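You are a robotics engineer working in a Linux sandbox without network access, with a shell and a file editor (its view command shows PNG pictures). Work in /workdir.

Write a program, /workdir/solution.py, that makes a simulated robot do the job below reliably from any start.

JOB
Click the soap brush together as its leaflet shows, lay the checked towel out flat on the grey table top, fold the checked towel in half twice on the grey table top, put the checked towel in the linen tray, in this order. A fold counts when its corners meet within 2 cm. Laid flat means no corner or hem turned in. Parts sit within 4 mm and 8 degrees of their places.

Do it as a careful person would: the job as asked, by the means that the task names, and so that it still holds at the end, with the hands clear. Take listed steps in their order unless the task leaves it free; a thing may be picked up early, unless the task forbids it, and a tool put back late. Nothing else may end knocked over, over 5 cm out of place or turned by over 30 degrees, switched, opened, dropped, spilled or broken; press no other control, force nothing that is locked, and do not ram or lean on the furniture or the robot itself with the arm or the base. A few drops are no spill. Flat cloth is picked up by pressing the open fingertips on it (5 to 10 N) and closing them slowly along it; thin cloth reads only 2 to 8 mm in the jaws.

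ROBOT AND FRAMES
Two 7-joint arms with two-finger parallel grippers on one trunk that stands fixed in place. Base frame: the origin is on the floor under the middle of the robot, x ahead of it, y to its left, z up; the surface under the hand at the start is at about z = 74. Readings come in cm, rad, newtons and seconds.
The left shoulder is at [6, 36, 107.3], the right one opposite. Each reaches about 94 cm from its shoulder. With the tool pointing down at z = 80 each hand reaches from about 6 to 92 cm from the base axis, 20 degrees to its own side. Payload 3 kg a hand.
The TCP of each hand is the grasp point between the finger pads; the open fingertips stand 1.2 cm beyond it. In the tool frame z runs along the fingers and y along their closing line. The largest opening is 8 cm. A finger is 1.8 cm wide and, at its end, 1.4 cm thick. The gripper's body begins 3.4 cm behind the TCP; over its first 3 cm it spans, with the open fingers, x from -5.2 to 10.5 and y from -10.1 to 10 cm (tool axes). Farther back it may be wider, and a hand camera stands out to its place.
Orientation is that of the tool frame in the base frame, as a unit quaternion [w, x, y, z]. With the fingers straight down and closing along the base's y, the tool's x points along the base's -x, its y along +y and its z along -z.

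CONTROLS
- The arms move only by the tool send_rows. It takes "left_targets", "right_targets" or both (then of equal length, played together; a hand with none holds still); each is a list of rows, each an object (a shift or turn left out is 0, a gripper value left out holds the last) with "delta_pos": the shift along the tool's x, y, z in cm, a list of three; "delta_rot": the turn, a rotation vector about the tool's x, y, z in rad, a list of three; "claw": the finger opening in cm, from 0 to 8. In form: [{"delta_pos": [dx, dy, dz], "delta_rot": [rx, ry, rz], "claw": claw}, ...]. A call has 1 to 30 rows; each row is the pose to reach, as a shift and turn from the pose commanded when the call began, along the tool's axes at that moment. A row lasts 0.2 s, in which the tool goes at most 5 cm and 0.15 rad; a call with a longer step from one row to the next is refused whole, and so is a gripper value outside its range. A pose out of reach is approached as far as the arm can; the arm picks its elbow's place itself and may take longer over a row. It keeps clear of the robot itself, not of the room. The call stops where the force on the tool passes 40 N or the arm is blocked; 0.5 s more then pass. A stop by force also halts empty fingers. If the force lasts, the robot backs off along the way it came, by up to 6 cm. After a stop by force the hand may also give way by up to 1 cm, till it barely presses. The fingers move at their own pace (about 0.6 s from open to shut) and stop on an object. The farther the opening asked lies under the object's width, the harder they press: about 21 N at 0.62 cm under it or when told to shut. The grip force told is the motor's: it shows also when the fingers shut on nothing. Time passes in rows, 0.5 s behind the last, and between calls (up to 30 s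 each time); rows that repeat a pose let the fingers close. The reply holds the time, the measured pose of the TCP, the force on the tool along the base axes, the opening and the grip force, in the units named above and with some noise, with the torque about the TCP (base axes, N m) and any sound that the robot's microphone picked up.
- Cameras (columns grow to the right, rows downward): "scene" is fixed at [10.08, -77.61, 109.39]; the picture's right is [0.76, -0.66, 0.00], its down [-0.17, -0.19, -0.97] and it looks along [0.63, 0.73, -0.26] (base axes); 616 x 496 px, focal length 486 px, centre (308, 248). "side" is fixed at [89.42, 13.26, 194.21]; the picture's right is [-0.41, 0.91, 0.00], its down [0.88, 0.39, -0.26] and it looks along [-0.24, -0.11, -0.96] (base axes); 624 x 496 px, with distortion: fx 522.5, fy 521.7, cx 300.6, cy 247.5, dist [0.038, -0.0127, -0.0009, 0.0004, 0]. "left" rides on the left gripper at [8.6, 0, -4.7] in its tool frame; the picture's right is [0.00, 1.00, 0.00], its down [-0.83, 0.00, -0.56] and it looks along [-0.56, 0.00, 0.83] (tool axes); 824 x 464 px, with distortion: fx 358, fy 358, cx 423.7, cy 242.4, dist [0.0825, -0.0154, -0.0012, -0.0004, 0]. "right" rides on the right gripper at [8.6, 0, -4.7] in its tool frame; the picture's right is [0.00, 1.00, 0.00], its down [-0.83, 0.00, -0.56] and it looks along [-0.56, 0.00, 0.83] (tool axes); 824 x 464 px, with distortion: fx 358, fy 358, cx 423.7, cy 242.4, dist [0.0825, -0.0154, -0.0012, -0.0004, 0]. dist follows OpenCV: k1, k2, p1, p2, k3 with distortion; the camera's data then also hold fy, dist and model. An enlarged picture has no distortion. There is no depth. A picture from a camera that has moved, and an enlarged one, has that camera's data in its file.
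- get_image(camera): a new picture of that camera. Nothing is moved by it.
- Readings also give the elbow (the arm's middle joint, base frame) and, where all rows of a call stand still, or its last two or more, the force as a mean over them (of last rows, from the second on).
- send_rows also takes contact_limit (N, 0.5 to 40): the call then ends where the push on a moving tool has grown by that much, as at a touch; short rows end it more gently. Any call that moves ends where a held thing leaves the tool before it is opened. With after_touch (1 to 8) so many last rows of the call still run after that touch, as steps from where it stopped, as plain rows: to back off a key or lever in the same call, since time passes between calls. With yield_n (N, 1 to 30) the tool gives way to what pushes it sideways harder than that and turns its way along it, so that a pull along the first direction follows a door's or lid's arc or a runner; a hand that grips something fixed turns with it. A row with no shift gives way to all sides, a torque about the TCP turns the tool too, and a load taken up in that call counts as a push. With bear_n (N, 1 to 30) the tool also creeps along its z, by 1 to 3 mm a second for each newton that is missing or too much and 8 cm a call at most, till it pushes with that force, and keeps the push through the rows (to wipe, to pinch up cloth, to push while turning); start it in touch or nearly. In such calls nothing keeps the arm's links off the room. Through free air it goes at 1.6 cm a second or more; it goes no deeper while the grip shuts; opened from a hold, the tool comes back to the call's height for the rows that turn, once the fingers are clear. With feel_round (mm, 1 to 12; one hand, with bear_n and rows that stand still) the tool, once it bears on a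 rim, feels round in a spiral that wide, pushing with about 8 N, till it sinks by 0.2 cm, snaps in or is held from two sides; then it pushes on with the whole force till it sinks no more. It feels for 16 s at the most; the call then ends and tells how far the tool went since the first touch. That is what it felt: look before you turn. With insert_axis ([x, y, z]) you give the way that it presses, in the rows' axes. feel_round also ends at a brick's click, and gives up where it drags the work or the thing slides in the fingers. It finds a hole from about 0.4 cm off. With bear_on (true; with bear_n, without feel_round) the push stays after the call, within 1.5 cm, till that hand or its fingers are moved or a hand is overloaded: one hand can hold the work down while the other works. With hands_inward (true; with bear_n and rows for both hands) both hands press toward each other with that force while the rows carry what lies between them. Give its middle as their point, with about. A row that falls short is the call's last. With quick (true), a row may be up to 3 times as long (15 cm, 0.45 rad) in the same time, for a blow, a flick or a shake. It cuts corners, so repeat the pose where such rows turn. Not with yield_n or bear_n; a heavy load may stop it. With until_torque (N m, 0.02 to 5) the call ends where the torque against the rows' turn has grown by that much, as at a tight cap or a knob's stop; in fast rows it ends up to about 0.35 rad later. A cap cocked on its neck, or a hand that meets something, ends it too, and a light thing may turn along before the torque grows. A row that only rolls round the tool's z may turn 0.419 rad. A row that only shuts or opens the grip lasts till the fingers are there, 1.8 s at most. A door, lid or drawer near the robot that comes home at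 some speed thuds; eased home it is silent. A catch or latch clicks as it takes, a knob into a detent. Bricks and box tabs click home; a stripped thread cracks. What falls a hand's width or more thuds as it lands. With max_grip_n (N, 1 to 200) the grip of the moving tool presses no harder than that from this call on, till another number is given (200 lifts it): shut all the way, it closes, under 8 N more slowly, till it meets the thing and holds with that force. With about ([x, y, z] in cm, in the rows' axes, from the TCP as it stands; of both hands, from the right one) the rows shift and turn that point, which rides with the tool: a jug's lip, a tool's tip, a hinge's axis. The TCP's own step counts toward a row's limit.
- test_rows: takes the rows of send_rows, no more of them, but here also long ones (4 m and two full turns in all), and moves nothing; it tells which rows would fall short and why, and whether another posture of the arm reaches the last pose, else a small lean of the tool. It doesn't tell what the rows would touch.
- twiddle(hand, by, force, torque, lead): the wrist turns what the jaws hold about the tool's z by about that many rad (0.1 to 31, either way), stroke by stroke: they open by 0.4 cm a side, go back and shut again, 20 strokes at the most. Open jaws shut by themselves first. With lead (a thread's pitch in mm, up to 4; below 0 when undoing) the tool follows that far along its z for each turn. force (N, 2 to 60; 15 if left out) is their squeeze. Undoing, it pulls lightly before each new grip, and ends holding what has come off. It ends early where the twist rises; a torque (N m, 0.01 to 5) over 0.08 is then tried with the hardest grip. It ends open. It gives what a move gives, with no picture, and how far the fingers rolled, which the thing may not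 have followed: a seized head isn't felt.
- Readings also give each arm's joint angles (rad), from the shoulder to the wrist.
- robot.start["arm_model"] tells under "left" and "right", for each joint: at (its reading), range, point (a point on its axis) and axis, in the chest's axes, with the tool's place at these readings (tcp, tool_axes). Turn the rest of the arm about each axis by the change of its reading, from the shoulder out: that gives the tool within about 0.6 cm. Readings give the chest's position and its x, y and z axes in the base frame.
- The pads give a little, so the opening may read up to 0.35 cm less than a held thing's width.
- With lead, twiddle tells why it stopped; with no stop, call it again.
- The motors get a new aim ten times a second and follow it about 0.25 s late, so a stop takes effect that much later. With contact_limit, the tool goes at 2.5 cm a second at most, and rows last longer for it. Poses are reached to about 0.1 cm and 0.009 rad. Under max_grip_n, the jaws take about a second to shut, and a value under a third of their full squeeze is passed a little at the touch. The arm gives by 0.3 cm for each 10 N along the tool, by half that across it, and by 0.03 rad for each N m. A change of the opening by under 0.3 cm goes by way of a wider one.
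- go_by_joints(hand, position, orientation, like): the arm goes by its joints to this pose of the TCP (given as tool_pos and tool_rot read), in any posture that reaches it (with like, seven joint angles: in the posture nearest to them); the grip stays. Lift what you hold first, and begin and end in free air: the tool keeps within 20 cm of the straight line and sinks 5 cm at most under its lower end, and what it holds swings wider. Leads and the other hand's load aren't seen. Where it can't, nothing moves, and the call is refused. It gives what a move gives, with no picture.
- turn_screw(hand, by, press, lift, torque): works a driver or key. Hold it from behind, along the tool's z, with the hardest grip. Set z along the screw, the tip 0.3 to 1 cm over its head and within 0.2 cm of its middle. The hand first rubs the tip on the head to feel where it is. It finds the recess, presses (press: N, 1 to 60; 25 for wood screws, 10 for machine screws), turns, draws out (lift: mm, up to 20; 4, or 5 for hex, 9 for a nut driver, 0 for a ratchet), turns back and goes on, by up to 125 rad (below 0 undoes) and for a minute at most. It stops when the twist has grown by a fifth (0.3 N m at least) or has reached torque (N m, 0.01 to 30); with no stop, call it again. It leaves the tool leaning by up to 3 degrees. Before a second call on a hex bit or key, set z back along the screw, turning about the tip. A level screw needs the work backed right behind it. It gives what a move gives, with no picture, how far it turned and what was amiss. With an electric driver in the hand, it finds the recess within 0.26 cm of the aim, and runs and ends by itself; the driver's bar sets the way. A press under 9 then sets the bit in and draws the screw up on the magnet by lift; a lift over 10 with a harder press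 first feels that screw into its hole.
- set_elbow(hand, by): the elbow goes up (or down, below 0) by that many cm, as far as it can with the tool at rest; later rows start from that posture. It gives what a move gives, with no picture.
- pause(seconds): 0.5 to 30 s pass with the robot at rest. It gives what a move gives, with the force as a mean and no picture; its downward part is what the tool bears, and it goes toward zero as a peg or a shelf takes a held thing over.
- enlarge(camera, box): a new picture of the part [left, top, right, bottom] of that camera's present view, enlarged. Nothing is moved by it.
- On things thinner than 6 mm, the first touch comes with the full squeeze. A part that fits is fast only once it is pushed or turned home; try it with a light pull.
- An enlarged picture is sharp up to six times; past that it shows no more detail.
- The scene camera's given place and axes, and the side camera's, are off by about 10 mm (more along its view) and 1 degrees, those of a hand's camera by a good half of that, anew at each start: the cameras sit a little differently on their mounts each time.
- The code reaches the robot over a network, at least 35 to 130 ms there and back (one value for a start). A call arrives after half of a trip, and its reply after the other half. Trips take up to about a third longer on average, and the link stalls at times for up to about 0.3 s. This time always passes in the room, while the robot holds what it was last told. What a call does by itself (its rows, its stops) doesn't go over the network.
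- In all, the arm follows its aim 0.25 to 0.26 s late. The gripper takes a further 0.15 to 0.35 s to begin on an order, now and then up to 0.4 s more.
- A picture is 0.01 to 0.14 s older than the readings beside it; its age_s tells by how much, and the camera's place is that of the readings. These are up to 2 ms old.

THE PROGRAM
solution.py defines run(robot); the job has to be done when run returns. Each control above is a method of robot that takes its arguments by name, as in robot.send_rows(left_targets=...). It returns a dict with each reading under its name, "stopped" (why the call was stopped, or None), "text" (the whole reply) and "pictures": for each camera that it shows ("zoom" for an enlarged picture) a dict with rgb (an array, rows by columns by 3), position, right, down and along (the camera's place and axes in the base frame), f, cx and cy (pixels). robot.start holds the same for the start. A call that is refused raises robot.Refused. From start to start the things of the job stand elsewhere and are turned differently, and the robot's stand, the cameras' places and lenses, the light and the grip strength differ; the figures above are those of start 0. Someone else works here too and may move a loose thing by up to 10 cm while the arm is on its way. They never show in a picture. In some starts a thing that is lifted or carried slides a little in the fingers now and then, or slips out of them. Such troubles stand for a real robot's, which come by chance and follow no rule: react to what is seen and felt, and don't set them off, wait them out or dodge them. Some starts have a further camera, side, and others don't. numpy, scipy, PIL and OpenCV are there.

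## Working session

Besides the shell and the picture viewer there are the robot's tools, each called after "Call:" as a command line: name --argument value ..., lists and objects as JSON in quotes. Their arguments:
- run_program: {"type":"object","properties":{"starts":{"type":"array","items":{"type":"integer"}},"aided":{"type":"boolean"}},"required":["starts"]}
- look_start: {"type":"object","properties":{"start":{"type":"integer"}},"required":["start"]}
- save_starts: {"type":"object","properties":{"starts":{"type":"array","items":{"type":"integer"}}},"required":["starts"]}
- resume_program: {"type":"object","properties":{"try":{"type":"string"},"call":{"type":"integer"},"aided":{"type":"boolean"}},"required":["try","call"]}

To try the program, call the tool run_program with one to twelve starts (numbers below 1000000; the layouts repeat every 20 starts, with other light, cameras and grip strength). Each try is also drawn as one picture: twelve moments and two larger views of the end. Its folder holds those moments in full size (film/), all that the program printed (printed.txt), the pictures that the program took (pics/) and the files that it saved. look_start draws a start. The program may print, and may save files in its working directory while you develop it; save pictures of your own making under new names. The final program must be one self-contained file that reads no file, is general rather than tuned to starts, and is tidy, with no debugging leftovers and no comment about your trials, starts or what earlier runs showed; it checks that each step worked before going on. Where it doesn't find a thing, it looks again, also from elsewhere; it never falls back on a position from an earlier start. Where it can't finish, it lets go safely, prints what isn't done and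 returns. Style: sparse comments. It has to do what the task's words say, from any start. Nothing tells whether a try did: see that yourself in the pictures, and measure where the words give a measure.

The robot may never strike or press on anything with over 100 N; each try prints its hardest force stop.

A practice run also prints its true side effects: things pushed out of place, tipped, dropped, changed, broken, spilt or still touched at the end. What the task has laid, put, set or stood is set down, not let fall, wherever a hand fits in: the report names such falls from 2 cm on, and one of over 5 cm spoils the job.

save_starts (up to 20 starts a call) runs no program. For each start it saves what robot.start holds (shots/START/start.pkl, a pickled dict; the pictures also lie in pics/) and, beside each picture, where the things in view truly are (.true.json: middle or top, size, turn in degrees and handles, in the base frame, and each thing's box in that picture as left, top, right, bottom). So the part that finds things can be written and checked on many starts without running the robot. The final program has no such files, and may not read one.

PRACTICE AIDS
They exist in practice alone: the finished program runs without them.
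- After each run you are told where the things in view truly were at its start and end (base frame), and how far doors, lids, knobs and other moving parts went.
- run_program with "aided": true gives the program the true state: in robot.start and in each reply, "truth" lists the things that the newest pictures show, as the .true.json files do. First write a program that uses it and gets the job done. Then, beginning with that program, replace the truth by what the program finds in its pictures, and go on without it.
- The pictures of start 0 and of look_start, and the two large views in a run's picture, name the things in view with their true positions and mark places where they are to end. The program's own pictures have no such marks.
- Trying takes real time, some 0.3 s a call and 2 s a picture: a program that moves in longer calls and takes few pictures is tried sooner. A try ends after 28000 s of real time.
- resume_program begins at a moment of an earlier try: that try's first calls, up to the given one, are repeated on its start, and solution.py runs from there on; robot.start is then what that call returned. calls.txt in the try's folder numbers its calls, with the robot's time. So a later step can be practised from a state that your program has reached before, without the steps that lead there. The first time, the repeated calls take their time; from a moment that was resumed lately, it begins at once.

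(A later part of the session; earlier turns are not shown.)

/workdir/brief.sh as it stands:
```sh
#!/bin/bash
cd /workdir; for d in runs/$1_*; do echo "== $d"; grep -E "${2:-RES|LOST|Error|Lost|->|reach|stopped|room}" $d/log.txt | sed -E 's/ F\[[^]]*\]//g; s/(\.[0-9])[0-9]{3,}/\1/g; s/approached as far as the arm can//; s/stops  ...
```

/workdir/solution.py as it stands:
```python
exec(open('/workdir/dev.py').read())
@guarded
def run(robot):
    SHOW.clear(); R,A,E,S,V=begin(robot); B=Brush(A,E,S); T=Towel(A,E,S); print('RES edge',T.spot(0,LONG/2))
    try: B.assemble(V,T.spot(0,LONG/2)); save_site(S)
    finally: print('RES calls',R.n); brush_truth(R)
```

Call:
run_program --starts '[0,1,4,6,11,14,15,16,18,19]' --aided true

```text
start 0: the program ran to its end; ended at 132 s after 106 calls; force stops 0; side effects: none; picture: runs/031_start0/film.png
truly, at the start (base frame, cm): brush dish middle [67.5, 29.7, 75.0], turned 58.0 degrees; bristle head middle [55.7, 48.4, 76.1], turned 150.0 degrees; brush seal middle [65.6, 45.6, 74.9], turned -81.0 degrees; soap chamber middle [46.5, 46.3, 76.2], turned 35.0 degrees; push top middle [47.4, 16.8, 74.9], turned 119.0 degrees; checked towel middle [63.9, 3.9, 75.8], its own corners [[53.0, 9.6, 74.1], [64.1, 10.3, 74.2], [66.4, 9.8, 74.1], [68.1, -10.3, 74.1]], 23% lying open; grey table top top [72.7, 5.2, 74.0], turned -90.0 degrees; linen tray top [72.1, -29.3, 74.6], turned -92.0 degrees; ring rest middle [65.6, 45.6, 74.3], turned -81.0 degrees
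truly, at the end (base frame, cm): brush dish middle [56.1, 48.4, 75.0], turned 58.0 degrees; bristle head middle [56.0, 48.5, 76.9], turned 153.0 degrees; brush seal middle [56.0, 48.5, 77.9], turned -82.0 degrees; soap chamber middle [56.0, 48.5, 80.4], turned 35.0 degrees; push top middle [56.0, 48.5, 82.9], turned 118.0 degrees; checked towel middle [63.9, 3.9, 75.8], its own corners [[53.0, 9.6, 74.1], [64.1, 10.3, 74.2], [66.4, 9.8, 74.1], [68.1, -10.3, 74.1]], 23% lying open; grey table top top [72.7, 5.2, 74.0], turned -90.0 degrees; linen tray top [72.1, -29.3, 74.6], turned -92.0 degrees; ring rest middle [65.6, 45.7, 74.3], turned -82.0 degrees; soap brush leaflet middle [89.8, 25.8, 87.3], turned -86.0 degrees

start 1: the program ran to its end; ended at 155 s after 118 calls; force stops 0; side effects: none; picture: runs/031_start1/film.png
truly, at the start (base frame, cm): brush dish middle [69.2, 8.1, 75.0], turned 172.0 degrees; bristle head middle [53.7, 17.1, 76.1], turned 58.0 degrees; brush seal middle [66.5, 25.2, 74.9], turned -61.0 degrees; soap chamber middle [55.8, 32.3, 76.2], turned 100.0 degrees; push top middle [77.5, 17.3, 74.9], turned -159.0 degrees; checked towel middle [64.2, -15.6, 75.9], its own corners [[57.5, -6.3, 74.1], [67.0, -11.5, 74.1], [70.7, -12.6, 74.1], [56.0, -28.0, 74.1]], 22% lying open; grey table top top [77.8, -9.8, 74.0], turned -90.0 degrees; linen tray top [71.9, -42.3, 74.6], turned -99.0 degrees; ring rest middle [66.5, 25.2, 74.3], turned -61.0 degrees
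truly, at the end (base frame, cm): brush dish middle [65.3, 33.6, 75.0], turned 174.0 degrees; bristle head middle [65.5, 33.5, 76.9], turned 58.0 degrees; brush seal middle [65.5, 33.5, 77.9], turned -49.0 degrees; soap chamber middle [65.5, 33.5, 80.4], turned 100.0 degrees; push top middle [65.5, 33.5, 82.9], turned -170.0 degrees; checked towel middle [64.2, -15.6, 75.9], its own corners [[57.5, -6.3, 74.1], [67.0, -11.5, 74.1], [70.7, -12.6, 74.1], [56.0, -28.0, 74.1]], 22% lying open; grey table top top [77.8, -9.8, 74.0], turned -90.0 degrees; linen tray top [71.9, -42.3, 74.6], turned -99.0 degrees; ring rest middle [66.5, 25.2, 74.3], turned -61.0 degrees; soap brush leaflet middle [93.1, 1.0, 87.3], turned -93.0 degrees

start 4: the program ran to its end; ended at 131 s after 107 calls; force stops 0; side effects: none; picture: runs/031_start4/film.png
truly, at the start (base frame, cm): brush dish middle [63.4, 21.5, 75.0], turned 88.0 degrees; bristle head middle [53.5, 21.8, 76.1], turned -37.0 degrees; brush seal middle [78.5, 33.5, 74.9], turned -71.0 degrees; soap chamber middle [78.4, 17.1, 76.2], turned 43.0 degrees; push top middle [53.9, 32.2, 74.9], turned -134.0 degrees; checked towel middle [63.7, -10.8, 75.8], its own corners [[57.9, 0.3, 74.1], [67.0, -5.0, 74.1], [70.3, -6.8, 74.5], [52.8, -26.2, 74.3]], 25% lying open; grey table top top [77.8, -4.8, 74.0], turned -90.0 degrees; linen tray top [78.8, -36.9, 74.6], turned -101.0 degrees; linen tray middle [78.8, -36.9, 75.4], turned -101.0 degrees; ring rest middle [78.5, 33.5, 74.3], turned -71.0 degrees
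truly, at the end (base frame, cm): brush dish middle [65.4, 37.8, 75.0], turned 90.0 degrees; bristle head middle [65.5, 37.7, 76.9], turned -34.0 degrees; brush seal middle [65.4, 37.8, 77.9], turned -67.0 degrees; soap chamber middle [65.5, 37.7, 80.4], turned 36.0 degrees; push top middle [65.5, 37.7, 82.9], turned -135.0 degrees; checked towel middle [63.7, -10.8, 75.8], its own corners [[57.9, 0.3, 74.1], [67.0, -5.0, 74.1], [70.3, -6.8, 74.5], [52.8, -26.2, 74.3]], 25% lying open; grey table top top [77.8, -4.8, 74.0], turned -90.0 degrees; linen tray top [78.8, -36.9, 74.6], turned -101.0 degrees; ring rest middle [78.6, 33.1, 74.3], turned -71.0 degrees; soap brush leaflet middle [97.0, 17.6, 87.3], turned -89.0 degrees

start 6: the program ran to its end; ended at 142 s after 112 calls; force stops 0; side effects: none; picture: runs/031_start6/film.png
truly, at the start (base frame, cm): brush dish middle [84.9, 29.7, 75.0], turned -11.0 degrees; bristle head middle [71.8, 30.5, 76.1], turned 73.0 degrees; brush seal middle [79.2, 40.6, 74.9], turned -115.0 degrees; soap chamber middle [58.2, 37.7, 76.2], turned -156.0 degrees; push top middle [58.7, 20.5, 74.9], turned 173.0 degrees; checked towel middle [70.1, -0.8, 75.8], its own corners [[67.8, 10.9, 74.1], [75.4, 3.3, 74.2], [78.1, 2.9, 74.1], [57.5, -7.1, 74.1]], 23% lying open; grey table top top [82.7, 0.2, 74.0], turned -90.0 degrees; linen tray top [83.0, -31.9, 74.6], turned -93.0 degrees; ring rest middle [79.2, 40.6, 74.3], turned -115.0 degrees; linen tray middle [83.0, -31.9, 75.4], turned -93.0 degrees
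truly, at the end (base frame, cm): brush dish middle [70.5, 43.4, 75.0], turned -17.0 degrees; bristle head middle [70.5, 43.2, 76.9], turned 72.0 degrees; brush seal middle [70.5, 43.2, 77.9], turned -103.0 degrees; soap chamber middle [70.5, 43.2, 80.4], turned -156.0 degrees; push top middle [70.5, 43.2, 82.9], turned 173.0 degrees; checked towel middle [70.1, -0.8, 75.8], its own corners [[67.8, 10.9, 74.1], [75.4, 3.3, 74.2], [78.1, 2.9, 74.1], [57.5, -7.1, 74.1]], 23% lying open; grey table top top [82.7, 0.2, 74.0], turned -90.0 degrees; linen tray top [83.0, -31.9, 74.6], turned -93.0 degrees; ring rest middle [79.2, 40.6, 74.3], turned -115.0 degrees; soap brush leaflet middle [102.5, 24.2, 87.3], turned -89.0 degrees

start 11: the program ran to its end; ended at 150 s after 121 calls; force stops 0; side effects: none; picture: runs/031_start11/film.png
truly, at the start (base frame, cm): brush dish middle [62.4, 49.7, 75.0], turned 35.0 degrees; bristle head middle [50.2, 36.5, 76.1], turned -31.0 degrees; brush seal middle [81.9, 43.9, 74.9], turned -75.0 degrees; soap chamber middle [62.7, 24.0, 76.2], turned -55.0 degrees; push top middle [58.0, 32.4, 74.9], turned 65.0 degrees; checked towel middle [64.7, 3.2, 75.9], its own corners [[60.0, 15.0, 74.1], [68.7, 9.0, 74.1], [71.5, 7.4, 74.1], [55.9, -5.2, 74.1]], 22% lying open; grey table top top [77.7, 5.2, 74.0], turned -90.0 degrees; linen tray top [72.5, -24.0, 74.6], turned -93.0 degrees; linen tray middle [72.5, -24.0, 75.4], turned -93.0 degrees; soap brush leaflet middle [96.1, 14.8, 87.3], turned -89.0 degrees; ring rest middle [81.9, 43.9, 74.3], turned -75.0 degrees
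truly, at the end (base frame, cm): brush dish middle [65.2, 48.5, 75.0], turned 35.0 degrees; bristle head middle [65.1, 48.6, 76.9], turned -27.0 degrees; brush seal middle [65.2, 48.6, 77.9], turned -72.0 degrees; soap chamber middle [65.1, 48.6, 80.4], turned -55.0 degrees; push top middle [65.1, 48.6, 82.9], turned 66.0 degrees; checked towel middle [64.7, 3.2, 75.9], its own corners [[60.0, 15.0, 74.1], [68.7, 9.0, 74.1], [71.5, 7.4, 74.1], [55.9, -5.2, 74.1]], 22% lying open; grey table top top [77.7, 5.2, 74.0], turned -90.0 degrees; linen tray top [72.5, -24.0, 74.6], turned -93.0 degrees; ring rest middle [81.9, 43.9, 74.3], turned -75.0 degrees

start 14: the program ran to its end; ended at 132 s after 107 calls; force stops 0; side effects: none; picture: runs/031_start14/film.png
truly, at the start (base frame, cm): brush dish middle [61.7, 20.5, 75.0], turned -95.0 degrees; bristle head middle [71.4, 17.2, 76.1], turned -105.0 degrees; brush seal middle [74.2, 35.4, 74.9], turned -91.0 degrees; soap chamber middle [51.3, 5.6, 76.2], turned 163.0 degrees; push top middle [47.4, 13.2, 74.9], turned -37.0 degrees; checked towel middle [65.8, -6.9, 76.0], its own corners [[58.6, 2.8, 74.1], [68.3, -2.5, 74.1], [71.8, -4.0, 74.7], [56.8, -15.8, 74.2]], 21% lying open; grey table top top [67.8, -9.8, 74.0], turned -90.0 degrees; linen tray top [63.1, -42.5, 74.6], turned -80.0 degrees; ring rest middle [74.2, 35.4, 74.3], turned -91.0 degrees; soap brush leaflet middle [88.4, 10.2, 87.3], turned -90.0 degrees; linen tray middle [63.1, -42.5, 75.4], turned -80.0 degrees
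truly, at the end (base frame, cm): brush dish middle [55.9, 33.6, 75.0], turned -94.0 degrees; bristle head middle [55.8, 33.5, 76.9], turned -107.0 degrees; brush seal middle [55.8, 33.5, 77.9], turned -79.0 degrees; soap chamber middle [55.8, 33.5, 80.4], turned 163.0 degrees; push top middle [55.8, 33.5, 82.9], turned -37.0 degrees; checked towel middle [65.8, -6.9, 76.0], its own corners [[58.6, 2.8, 74.1], [68.3, -2.5, 74.1], [71.8, -4.0, 74.7], [56.8, -15.8, 74.2]], 21% lying open; linen tray top [63.1, -42.5, 74.6], turned -80.0 degrees; ring rest middle [74.2, 35.4, 74.3], turned -90.0 degrees; soap brush leaflet middle [88.4, 10.2, 87.3], turned -90.0 degrees; linen tray middle [63.1, -42.5, 75.4], turned -80.0 degrees
truly, parts that move: door lever turns from 0 (shut) to 40 (open) degrees: -0 at the start, -0 to -0 on the way, -0 at the end

start 15: the program ran to its end; ended at 129 s after 107 calls; force stops 0; side effects: none; picture: runs/031_start15/film.png
truly, at the start (base frame, cm): brush dish middle [60.9, 15.6, 75.0], turned -157.0 degrees; bristle head middle [49.2, 25.3, 76.1], turned 86.0 degrees; brush seal middle [59.8, 30.5, 74.9], turned -100.0 degrees; soap chamber middle [70.1, 27.8, 76.2], turned 66.0 degrees; push top middle [47.9, 35.1, 74.9], turned 42.0 degrees; checked towel middle [57.9, -9.4, 75.7], its own corners [[52.3, 1.6, 74.1], [60.8, -4.2, 74.1], [63.6, -3.5, 74.1], [50.3, -20.4, 74.4]], 24% lying open; grey table top top [72.8, -4.8, 74.0], turned -90.0 degrees; linen tray top [73.7, -39.0, 74.6], turned -87.0 degrees; ring rest middle [59.8, 30.5, 74.3], turned -100.0 degrees; linen tray middle [73.7, -39.0, 75.4], turned -87.0 degrees; soap brush leaflet middle [90.6, 9.7, 87.3], turned -84.0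 degrees
truly, at the end (base frame, cm): brush dish middle [60.4, 38.6, 75.0], turned -155.0 degrees; bristle head middle [60.5, 38.7, 76.9], turned 86.0 degrees; brush seal middle [60.5, 38.8, 77.9], turned -57.0 degrees; soap chamber middle [60.5, 38.7, 80.4], turned 65.0 degrees; push top middle [60.5, 38.7, 82.9], turned 43.0 degrees; checked towel middle [57.9, -9.4, 75.7], its own corners [[52.3, 1.6, 74.1], [60.8, -4.2, 74.1], [63.6, -3.5, 74.1], [50.3, -20.4, 74.4]], 24% lying open; grey table top top [72.8, -4.8, 74.0], turned -90.0 degrees; linen tray top [73.7, -39.0, 74.6], turned -87.0 degrees; ring rest middle [59.8, 30.6, 74.3], turned -100.0 degrees; soap brush leaflet middle [90.6, 9.7, 87.3], turned -84.0 degrees

start 16: the program ran to its end; ended at 150 s after 122 calls; force stops 0; side effects: none; picture: runs/031_start16/film.png
truly, at the start (base frame, cm): brush dish middle [70.4, 36.5, 75.0], turned -102.0 degrees; bristle head middle [57.2, 30.4, 76.1], turned -48.0 degrees; brush seal middle [81.8, 43.0, 74.9], turned -111.0 degrees; soap chamber middle [70.4, 25.1, 76.2], turned 56.0 degrees; push top middle [51.4, 44.2, 74.9], turned -26.0 degrees; checked towel middle [67.7, -0.6, 75.9], its own corners [[59.9, 7.8, 74.1], [69.4, 3.6, 74.1], [71.4, 5.4, 74.1], [60.2, -8.5, 75.6]], 21% lying open; grey table top top [77.7, 5.2, 74.0], turned -90.0 degrees; linen tray top [69.7, -29.5, 74.6], turned -95.0 degrees; ring rest middle [81.8, 43.0, 74.3], turned -111.0 degrees
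truly, at the end (base frame, cm): brush dish middle [70.4, 36.5, 75.0], turned -102.0 degrees; bristle head middle [70.5, 36.5, 76.9], turned -48.0 degrees; brush seal middle [70.5, 36.6, 77.9], turned -104.0 degrees; soap chamber middle [82.0, 18.8, 76.6], turned 87.0 degrees; push top middle [51.4, 44.2, 74.9], turned -26.0 degrees; checked towel middle [67.7, -0.6, 75.9], its own corners [[59.9, 7.8, 74.1], [69.4, 3.6, 74.1], [71.4, 5.4, 74.1], [60.2, -8.5, 75.6]], 21% lying open; grey table top top [77.7, 5.2, 74.0], turned -90.0 degrees; linen tray top [69.7, -29.5, 74.6], turned -95.0 degrees; soap brush leaflet middle [95.3, 15.5, 87.3], turned -96.0 degrees; ring rest middle [81.8, 43.1, 74.3], turned -110.0 degrees

start 18: the program ran to its end; ended at 151 s after 117 calls; force stops 0; side effects: none; picture: runs/031_start18/film.png
truly, at the start (base frame, cm): brush dish middle [52.1, 2.8, 75.0], turned -83.0 degrees; bristle head middle [59.0, 19.9, 76.1], turned 75.0 degrees; brush seal middle [71.7, 26.4, 74.9], turned -64.0 degrees; soap chamber middle [63.2, 30.1, 76.2], turned -175.0 degrees; push top middle [66.4, 6.6, 74.9], turned -170.0 degrees; checked towel middle [63.3, -15.4, 75.9], its own corners [[59.7, -3.3, 74.1], [68.0, -9.9, 74.1], [67.4, -11.2, 74.4], [53.1, -27.9, 74.1]], 22% lying open; grey table top top [72.8, -14.8, 74.0], turned -90.0 degrees; linen tray top [73.7, -50.2, 74.6], turned -87.0 degrees; ring rest middle [71.7, 26.4, 74.3], turned -64.0 degrees; linen tray middle [73.7, -50.2, 75.4], turned -87.0 degrees; soap brush leaflet middle [91.8, 1.6, 87.3], turned -93.0 degrees
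truly, at the end (base frame, cm): brush dish middle [60.9, 28.4, 75.0], turned -82.0 degrees; bristle head middle [60.9, 28.3, 76.9], turned 75.0 degrees; brush seal middle [60.9, 28.3, 77.9], turned -74.0 degrees; soap chamber middle [60.9, 28.3, 80.4], turned -176.0 degrees; push top middle [60.9, 28.3, 82.9], turned -159.0 degrees; checked towel middle [63.3, -15.4, 75.9], its own corners [[59.7, -3.3, 74.1], [68.0, -9.9, 74.1], [67.4, -11.2, 74.4], [53.1, -27.9, 74.1]], 22% lying open; grey table top top [72.8, -14.8, 74.0], turned -90.0 degrees; linen tray top [73.7, -50.2, 74.6], turned -87.0 degrees; ring rest middle [71.6, 26.4, 74.3], turned -64.0 degrees; soap brush leaflet middle [91.8, 1.6, 87.3], turned -93.0 degrees
truly, parts that move: door lever turns from 0 (shut) to 40 (open) degrees: -0 at the start, -0 to -0 on the way, -0 at the end

start 19: the program ran to its end; ended at 149 s after 112 calls; force stops 0; side effects: none; picture: runs/031_start19/film.png
truly, at the start (base frame, cm): brush dish middle [82.0, 11.7, 75.0], turned 114.0 degrees; bristle head middle [58.4, 31.6, 76.1], turned -90.0 degrees; brush seal middle [83.3, 28.8, 74.9], turned -125.0 degrees; soap chamber middle [70.7, 13.5, 76.2], turned 113.0 degrees; push top middle [62.0, 24.0, 74.9], turned 41.0 degrees; checked towel middle [72.6, -1.7, 75.9], its own corners [[69.1, 10.2, 74.1], [76.8, 2.4, 74.1], [79.7, -0.7, 74.1], [63.7, -15.9, 74.1]], 24% lying open; grey table top top [82.8, -4.8, 74.0], turned -90.0 degrees; linen tray top [73.9, -39.5, 74.6], turned -94.0 degrees; linen tray middle [73.9, -39.5, 75.4], turned -94.0 degrees; ring rest middle [83.3, 28.8, 74.3], turned -125.0 degrees
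truly, at the end (base frame, cm): brush dish middle [71.9, 38.1, 75.0], turned 109.0 degrees; bristle head middle [72.1, 38.1, 76.9], turned -92.0 degrees; brush seal middle [72.1, 38.2, 77.9], turned -126.0 degrees; soap chamber middle [72.1, 38.1, 80.4], turned 168.0 degrees; push top middle [72.1, 38.1, 82.9], turned 40.0 degrees; checked towel middle [72.6, -1.7, 75.9], its own corners [[69.1, 10.2, 74.1], [76.8, 2.4, 74.1], [79.7, -0.7, 74.1], [63.7, -15.9, 74.1]], 24% lying open; grey table top top [82.8, -4.8, 74.0], turned -90.0 degrees; linen tray top [73.9, -39.5, 74.6], turned -94.0 degrees; ring rest middle [83.3, 28.7, 74.3], turned -125.0 degrees; soap brush leaflet middle [102.6, 13.0, 87.3], turned -92.0 degrees
```

```bash
cd /workdir && ./brief.sh 031 'RES|LOST|Error|Lost|Failed|reach|tamp|stir|pull|pop|before grip seal' 100 | tr -s ' ' | tr '\n' ';' | sed 's/== /\n/g'
```

```text
runs/031_start0;RES edge [60.53 32.5 ]; > before grip seal [-0.08 0. ] 0.79 0.72; > tamp [0.03 0.06 0.49]; > pull 0.06 0.14 [-0.16 0.03 0.85];RES calls 104;RES brush True [56.1 48.4 75. ] [-0.1, 0.1, -0.05]/0 [-0.1, 0.1, 0.0]/0 [-0.1, 0.1, 0.0]/0 [-0.1, 0.;
runs/031_start1;RES edge [64.95 21.25]; > before grip seal [-0.09 0.03] 0.78 0.74; > tamp [ 0.09 -0.01 1.38]; > tamp [-0.02 0.01 1.31]; > tamp [ 0.07 -0.01 0.49]; > pull 0.04 0.19 [-0.14 -0.09 0.85];RES calls 116;RES brush True [65.3 33.6 75. ] [0.2, -0.1, -0.05]/0 [0.2, -0.1, 0.0]/0 [0.2, -0.1, 0.0]/0 [0.2, -0.;
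runs/031_start11;RES edge [65.9 38.75]; > LOST the head was missed; > LOST the head is not where it was; > before grip seal [-0.12 0.07] 0.79 0.74; > tamp [0.1 0.01 0.48]; > pull 0.07 0.26 [-0.01 0.05 1. ];RES calls 119;RES brush True [65.2 48.5 75. ] [-0.1, 0.1, -0.05]/0 [0.0, 0.1, 0.0]/0 [-0.1, 0.1, 0.0]/0 [-0.1, 0.1;
runs/031_start14;RES edge [56.23 20.75]; > before grip seal [-0.04 0.01] 0.8 0.74; > tamp [0.02 0.02 0.49]; > pull 0.05 0.17 [-0.16 -0.04 0.84];RES calls 105;RES brush True [55.9 33.6 75. ] [-0.1, -0.1, -0.05]/0 [-0.1, -0.1, 0.0]/0 [-0.1, -0.1, 0.0]/0 [-0.1,;
runs/031_start15;RES edge [60.43 22.5 ]; > before grip seal [-0.08 0.04] 0.76 0.72; > tamp [ 0.08 -0.18 0.5 ]; > pull 0.03 0.23 [-0.07 0.01 0.95];RES calls 105;RES brush True [60.4 38.6 75. ] [0.1, 0.1, -0.05]/0 [0.1, 0.2, 0.0]/0 [0.1, 0.1, 0.0]/0 [0.1, 0.1, -;
runs/031_start16;RES edge [65.65 33. ]; > before grip seal [-0.05 -0.01] 0.8 0.7; > tamp [ 0.12 -0. 0.47]; > LOST the chamber slipped out; > LOST the chamber is not where it was; > LOST the chamber is not where it was; > LOST the chamber is not where it was; > LOST the chamber is not where it was; > LOST the chamber is not where it was; > LOST the chamber is not where it was; > LOST the chamber is not where it was;RES calls 120;RES brush False [70.4 36.5 75. ] [0.1, 0.0, -0.05]/0 [0.1, 0.1, 0.0]/0 [11.6, -17.7, -3.8]/90 [-19.0; raise Failed(f"the {part.name} could not be put on");<run_path>.Failed: the chamber could not be put on;
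runs/031_start18;RES edge [61.33 12.25]; > before grip seal [-0.11 -0.05] 0.81 0.72; > tamp [0.04 0.03 1.3 ]; > tamp [ 0.05 -0.01 1.27]; > tamp [-0.05 -0.05 0.5 ]; > pull 0.03 0.13 [-0.19 0.09 0.83];RES calls 115;RES brush True [60.9 28.4 75. ] [0.0, -0.1, -0.05]/0 [0.0, -0.1, 0.0]/0 [0.0, -0.1, 0.0]/0 [0.0, -0.;
runs/031_start19;RES edge [71.45 23. ]; > before grip seal [0.01 0. ] 0.79 0.74; > tamp [-0.07 -0. 1.74]; > tamp [-0.07 -0.03 0.5 ]; > pull 0.05 0.21 [-0.07 0.01 0.9 ];RES calls 110;RES brush True [71.9 38.1 75. ] [0.2, 0.0, -0.05]/0 [0.2, 0.1, 0.0]/0 [0.2, 0.0, 0.0]/0 [0.2, 0.0, -;
runs/031_start4;RES edge [66.08 26.5 ]; > before grip seal [-0.03 0.01] 0.8 0.71; > tamp [-0.01 0.16 0.49]; > pull 0.03 0.19 [-0.08 0.03 0.91];RES calls 105;RES brush True [65.4 37.8 75. ] [0.1, -0.1, -0.05]/0 [0.0, 0.0, 0.0]/0 [0.1, -0.1, 0.0]/0 [0.1, -0.1;
runs/031_start6;RES edge [71.18 30.5 ]; > before grip seal [-0.07 0.04] 0.8 0.74; > tamp [-0.17 -0.04 1.2 ]; > tamp [-0.1 0.02 0.49]; > pull 0.04 0.27 [0.01 0.06 0.76];RES calls 110;RES brush True [70.5 43.4 75. ] [0.0, -0.2, -0.05]/0 [0.0, -0.2, 0.0]/0 [0.0, -0.2, 0.0]/0 [0.0, -0.;
```

```bash
cd /workdir && cat runs/021_start36/solution.py; sed -E 's/ F\[[^]]*\]//g' runs/021_start36/log.txt | cut -c1-170 | tail -32
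```

```text
exec(open('/workdir/dev.py').read())
@guarded
def run(robot):
    R,A,E=prime(robot); sc=R.get_image(camera='scene')['pictures']['scene']; S=TrueSite(); T=Towel(A,E,S); print('room',T.room,T.angle); traced(T,'stretch')
    so=T.smooth_out
    def smooth(slant):
        zoom(R,'scene',A.pos('left')-3*UP,7,sc); so(slant,*PAR)
    T.smooth_out=smooth
    C=T.overview(T.room)
    for i,(d,PAR) in enumerate([(4.5,(2,6,0.15))]*2+[(3.8,(1.2,5,0.08))]*2):
        way=1 if i%2 else -1; T.depth=d
        try:
            ks=[min(C.corners(),key=lambda c:dist(c.place,T.spot(17*way,SIDE[h]*24))) for h in HANDS]
            T.lay_again(ks,way)
        except Lost as e: print('LOST',e); T.let_go()
        C=T.overview(T.room)
     truth ([[54.0,37.4,74.1],[78.4,31.4,75.5],[60.8,29.0,74.1],[54.6,11.3,74.1]],0.37)
30 [127|214.7] smooth_out<smooth l:[76.5,29.6,75.9] w0.29 g4 r:[76.8,-13.0,75.9] w0.08 g0
31 [133|216.3] smooth_out<smooth l:[76.4,29.5,75.8] w1.99 g0 r:[76.8,-12.9,75.6] w1.95 g0
32 [141|218.1] smooth_out<smooth l:[80.8,33.7,75.7] w1.96 g0 r:[80.9,-16.9,75.6] w1.8 g0
33 [146|221.9] overview l:[38.0,54.4,109.6] w2.03 g0 r:[59.1,8.2,113.7] w1.99 g0
34 [146|223.5] overview r:[59.2,8.1,113.7] w7.98 g0
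     truth ([[52.7,40.8,74.4],[83.0,34.2,74.1],[61.1,28.9,74.1],[54.7,11.4,74.1]],0.41)
     sheet mid [64.58 31.34] L[34.14 34.25] W[23.92 25.63] rag 8.9 blunt 12.2 area 602
36 [152|231.4] pinch<lay_again l:[52.5,22.3,91.0] w4.99 g0 r:[57.1,13.7,91.5] w4.97 g0 left hand out of reach, approached as far as the arm can: row 18 (row 18: the arm w
37 [153|232.2] pinch<lay_again l:[52.5,22.3,90.9] w4.99 g0 r:[57.1,13.7,91.4] w4.97 g0 left hand out of reach, approached as far as the arm can: row 1 (row 1: the arm wou
LOST the hand did not get down to the towel
38 [153|233.0] release<let_go l:[52.5,22.3,91.0] w4.99 g0 r:[57.0,13.7,91.5] w4.97 g0 stops so far: 1
39 [156|237.4] overview l:[38.0,54.4,110.0] w4.99 g0 r:[58.9,8.3,113.8] w4.97 g0 stops so far: 1
40 [156|238.7] overview r:[58.9,8.3,113.9] w7.97 g0 stops so far: 1
     sheet mid [64.59 31.41] L[33.9  34.49] W[24.02 25.61] rag 9.2 blunt 12.4 area 603
42 [161|244.3] pinch<lay_again l:[79.4,32.9,77.0] w4.99 g0 r:[56.1,15.2,76.8] w4.99 g0 stops so far: 1
43 [163|245.4] pinch<lay_again l:[79.4,33.0,76.0] w4.99 g0 r:[55.9,15.2,75.7] w4.99 g0 stops so far: 1
44 [176|252.0] pinch<lay_again l:[78.3,31.8,75.6] w0.3 g3 r:[57.3,16.3,75.4] w0.29 g6 stops so far: 1
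45 [179|253.2] pinch<lay_again l:[78.2,31.8,75.6] w0.3 g3 r:[57.2,16.3,75.4] w0.29 g6 stops so far: 1
46 [187|256.6] lay<lay_again l:[52.4,20.4,115.2] w0.3 g2 r:[52.5,-3.9,115.1] w0.28 g6 stops so far: 1
47 [198|261.6] stretch<lay l:[52.4,31.4,115.2] w0.33 g3 r:[52.4,-14.5,115.0] w0.3 g6 stops so far: 1
    stretch -> 45.883027158851654
48 [211|266.1] lay<lay_again l:[77.9,30.9,78.6] w0.33 g3 r:[77.9,-14.4,78.6] w0.28 g6 stops so far: 1
     truth ([[54.3,18.3,74.3],[77.9,31.8,75.5],[56.9,-2.7,74.1],[78.6,-15.1,75.5]],0.51)
50 [219|267.5] smooth_out<smooth l:[77.1,30.2,76.0] w0.32 g2 r:[77.1,-13.7,76.0] w0.28 g6 stops so far: 1
51 [223|269.1] smooth_out<smooth l:[77.1,30.1,75.6] w2.01 g0 r:[77.1,-13.7,75.8] w1.99 g0 stops so far: 1
52 [227|270.7] smooth_out<smooth l:[80.8,33.5,75.5] w2.0 g0 r:[80.6,-17.3,75.4] w2.02 g1 stops so far: 1
53 [233|277.3] overview l:[41.2,53.0,108.6] w1.99 g0 r:[60.5,6.8,111.8] w1.98 g0 stops so far: 1
54 [234|278.5] overview l:[38.3,54.4,110.2] w1.99 g0 r:[58.9,8.6,113.6] w1.98 g0 stops so far: 1
55 [235|279.9] overview r:[59.0,8.5,113.6] w8.01 g0 stops so far: 1
     truth ([[56.4,17.5,74.3],[86.4,31.4,74.1],[59.3,-5.3,74.1],[80.4,-18.4,74.1]],0.55)
     sheet mid [70.13  7.35] L[50.69 50.09] W[28.28 28.51] rag 9.4 blunt 12.8 area 913
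```

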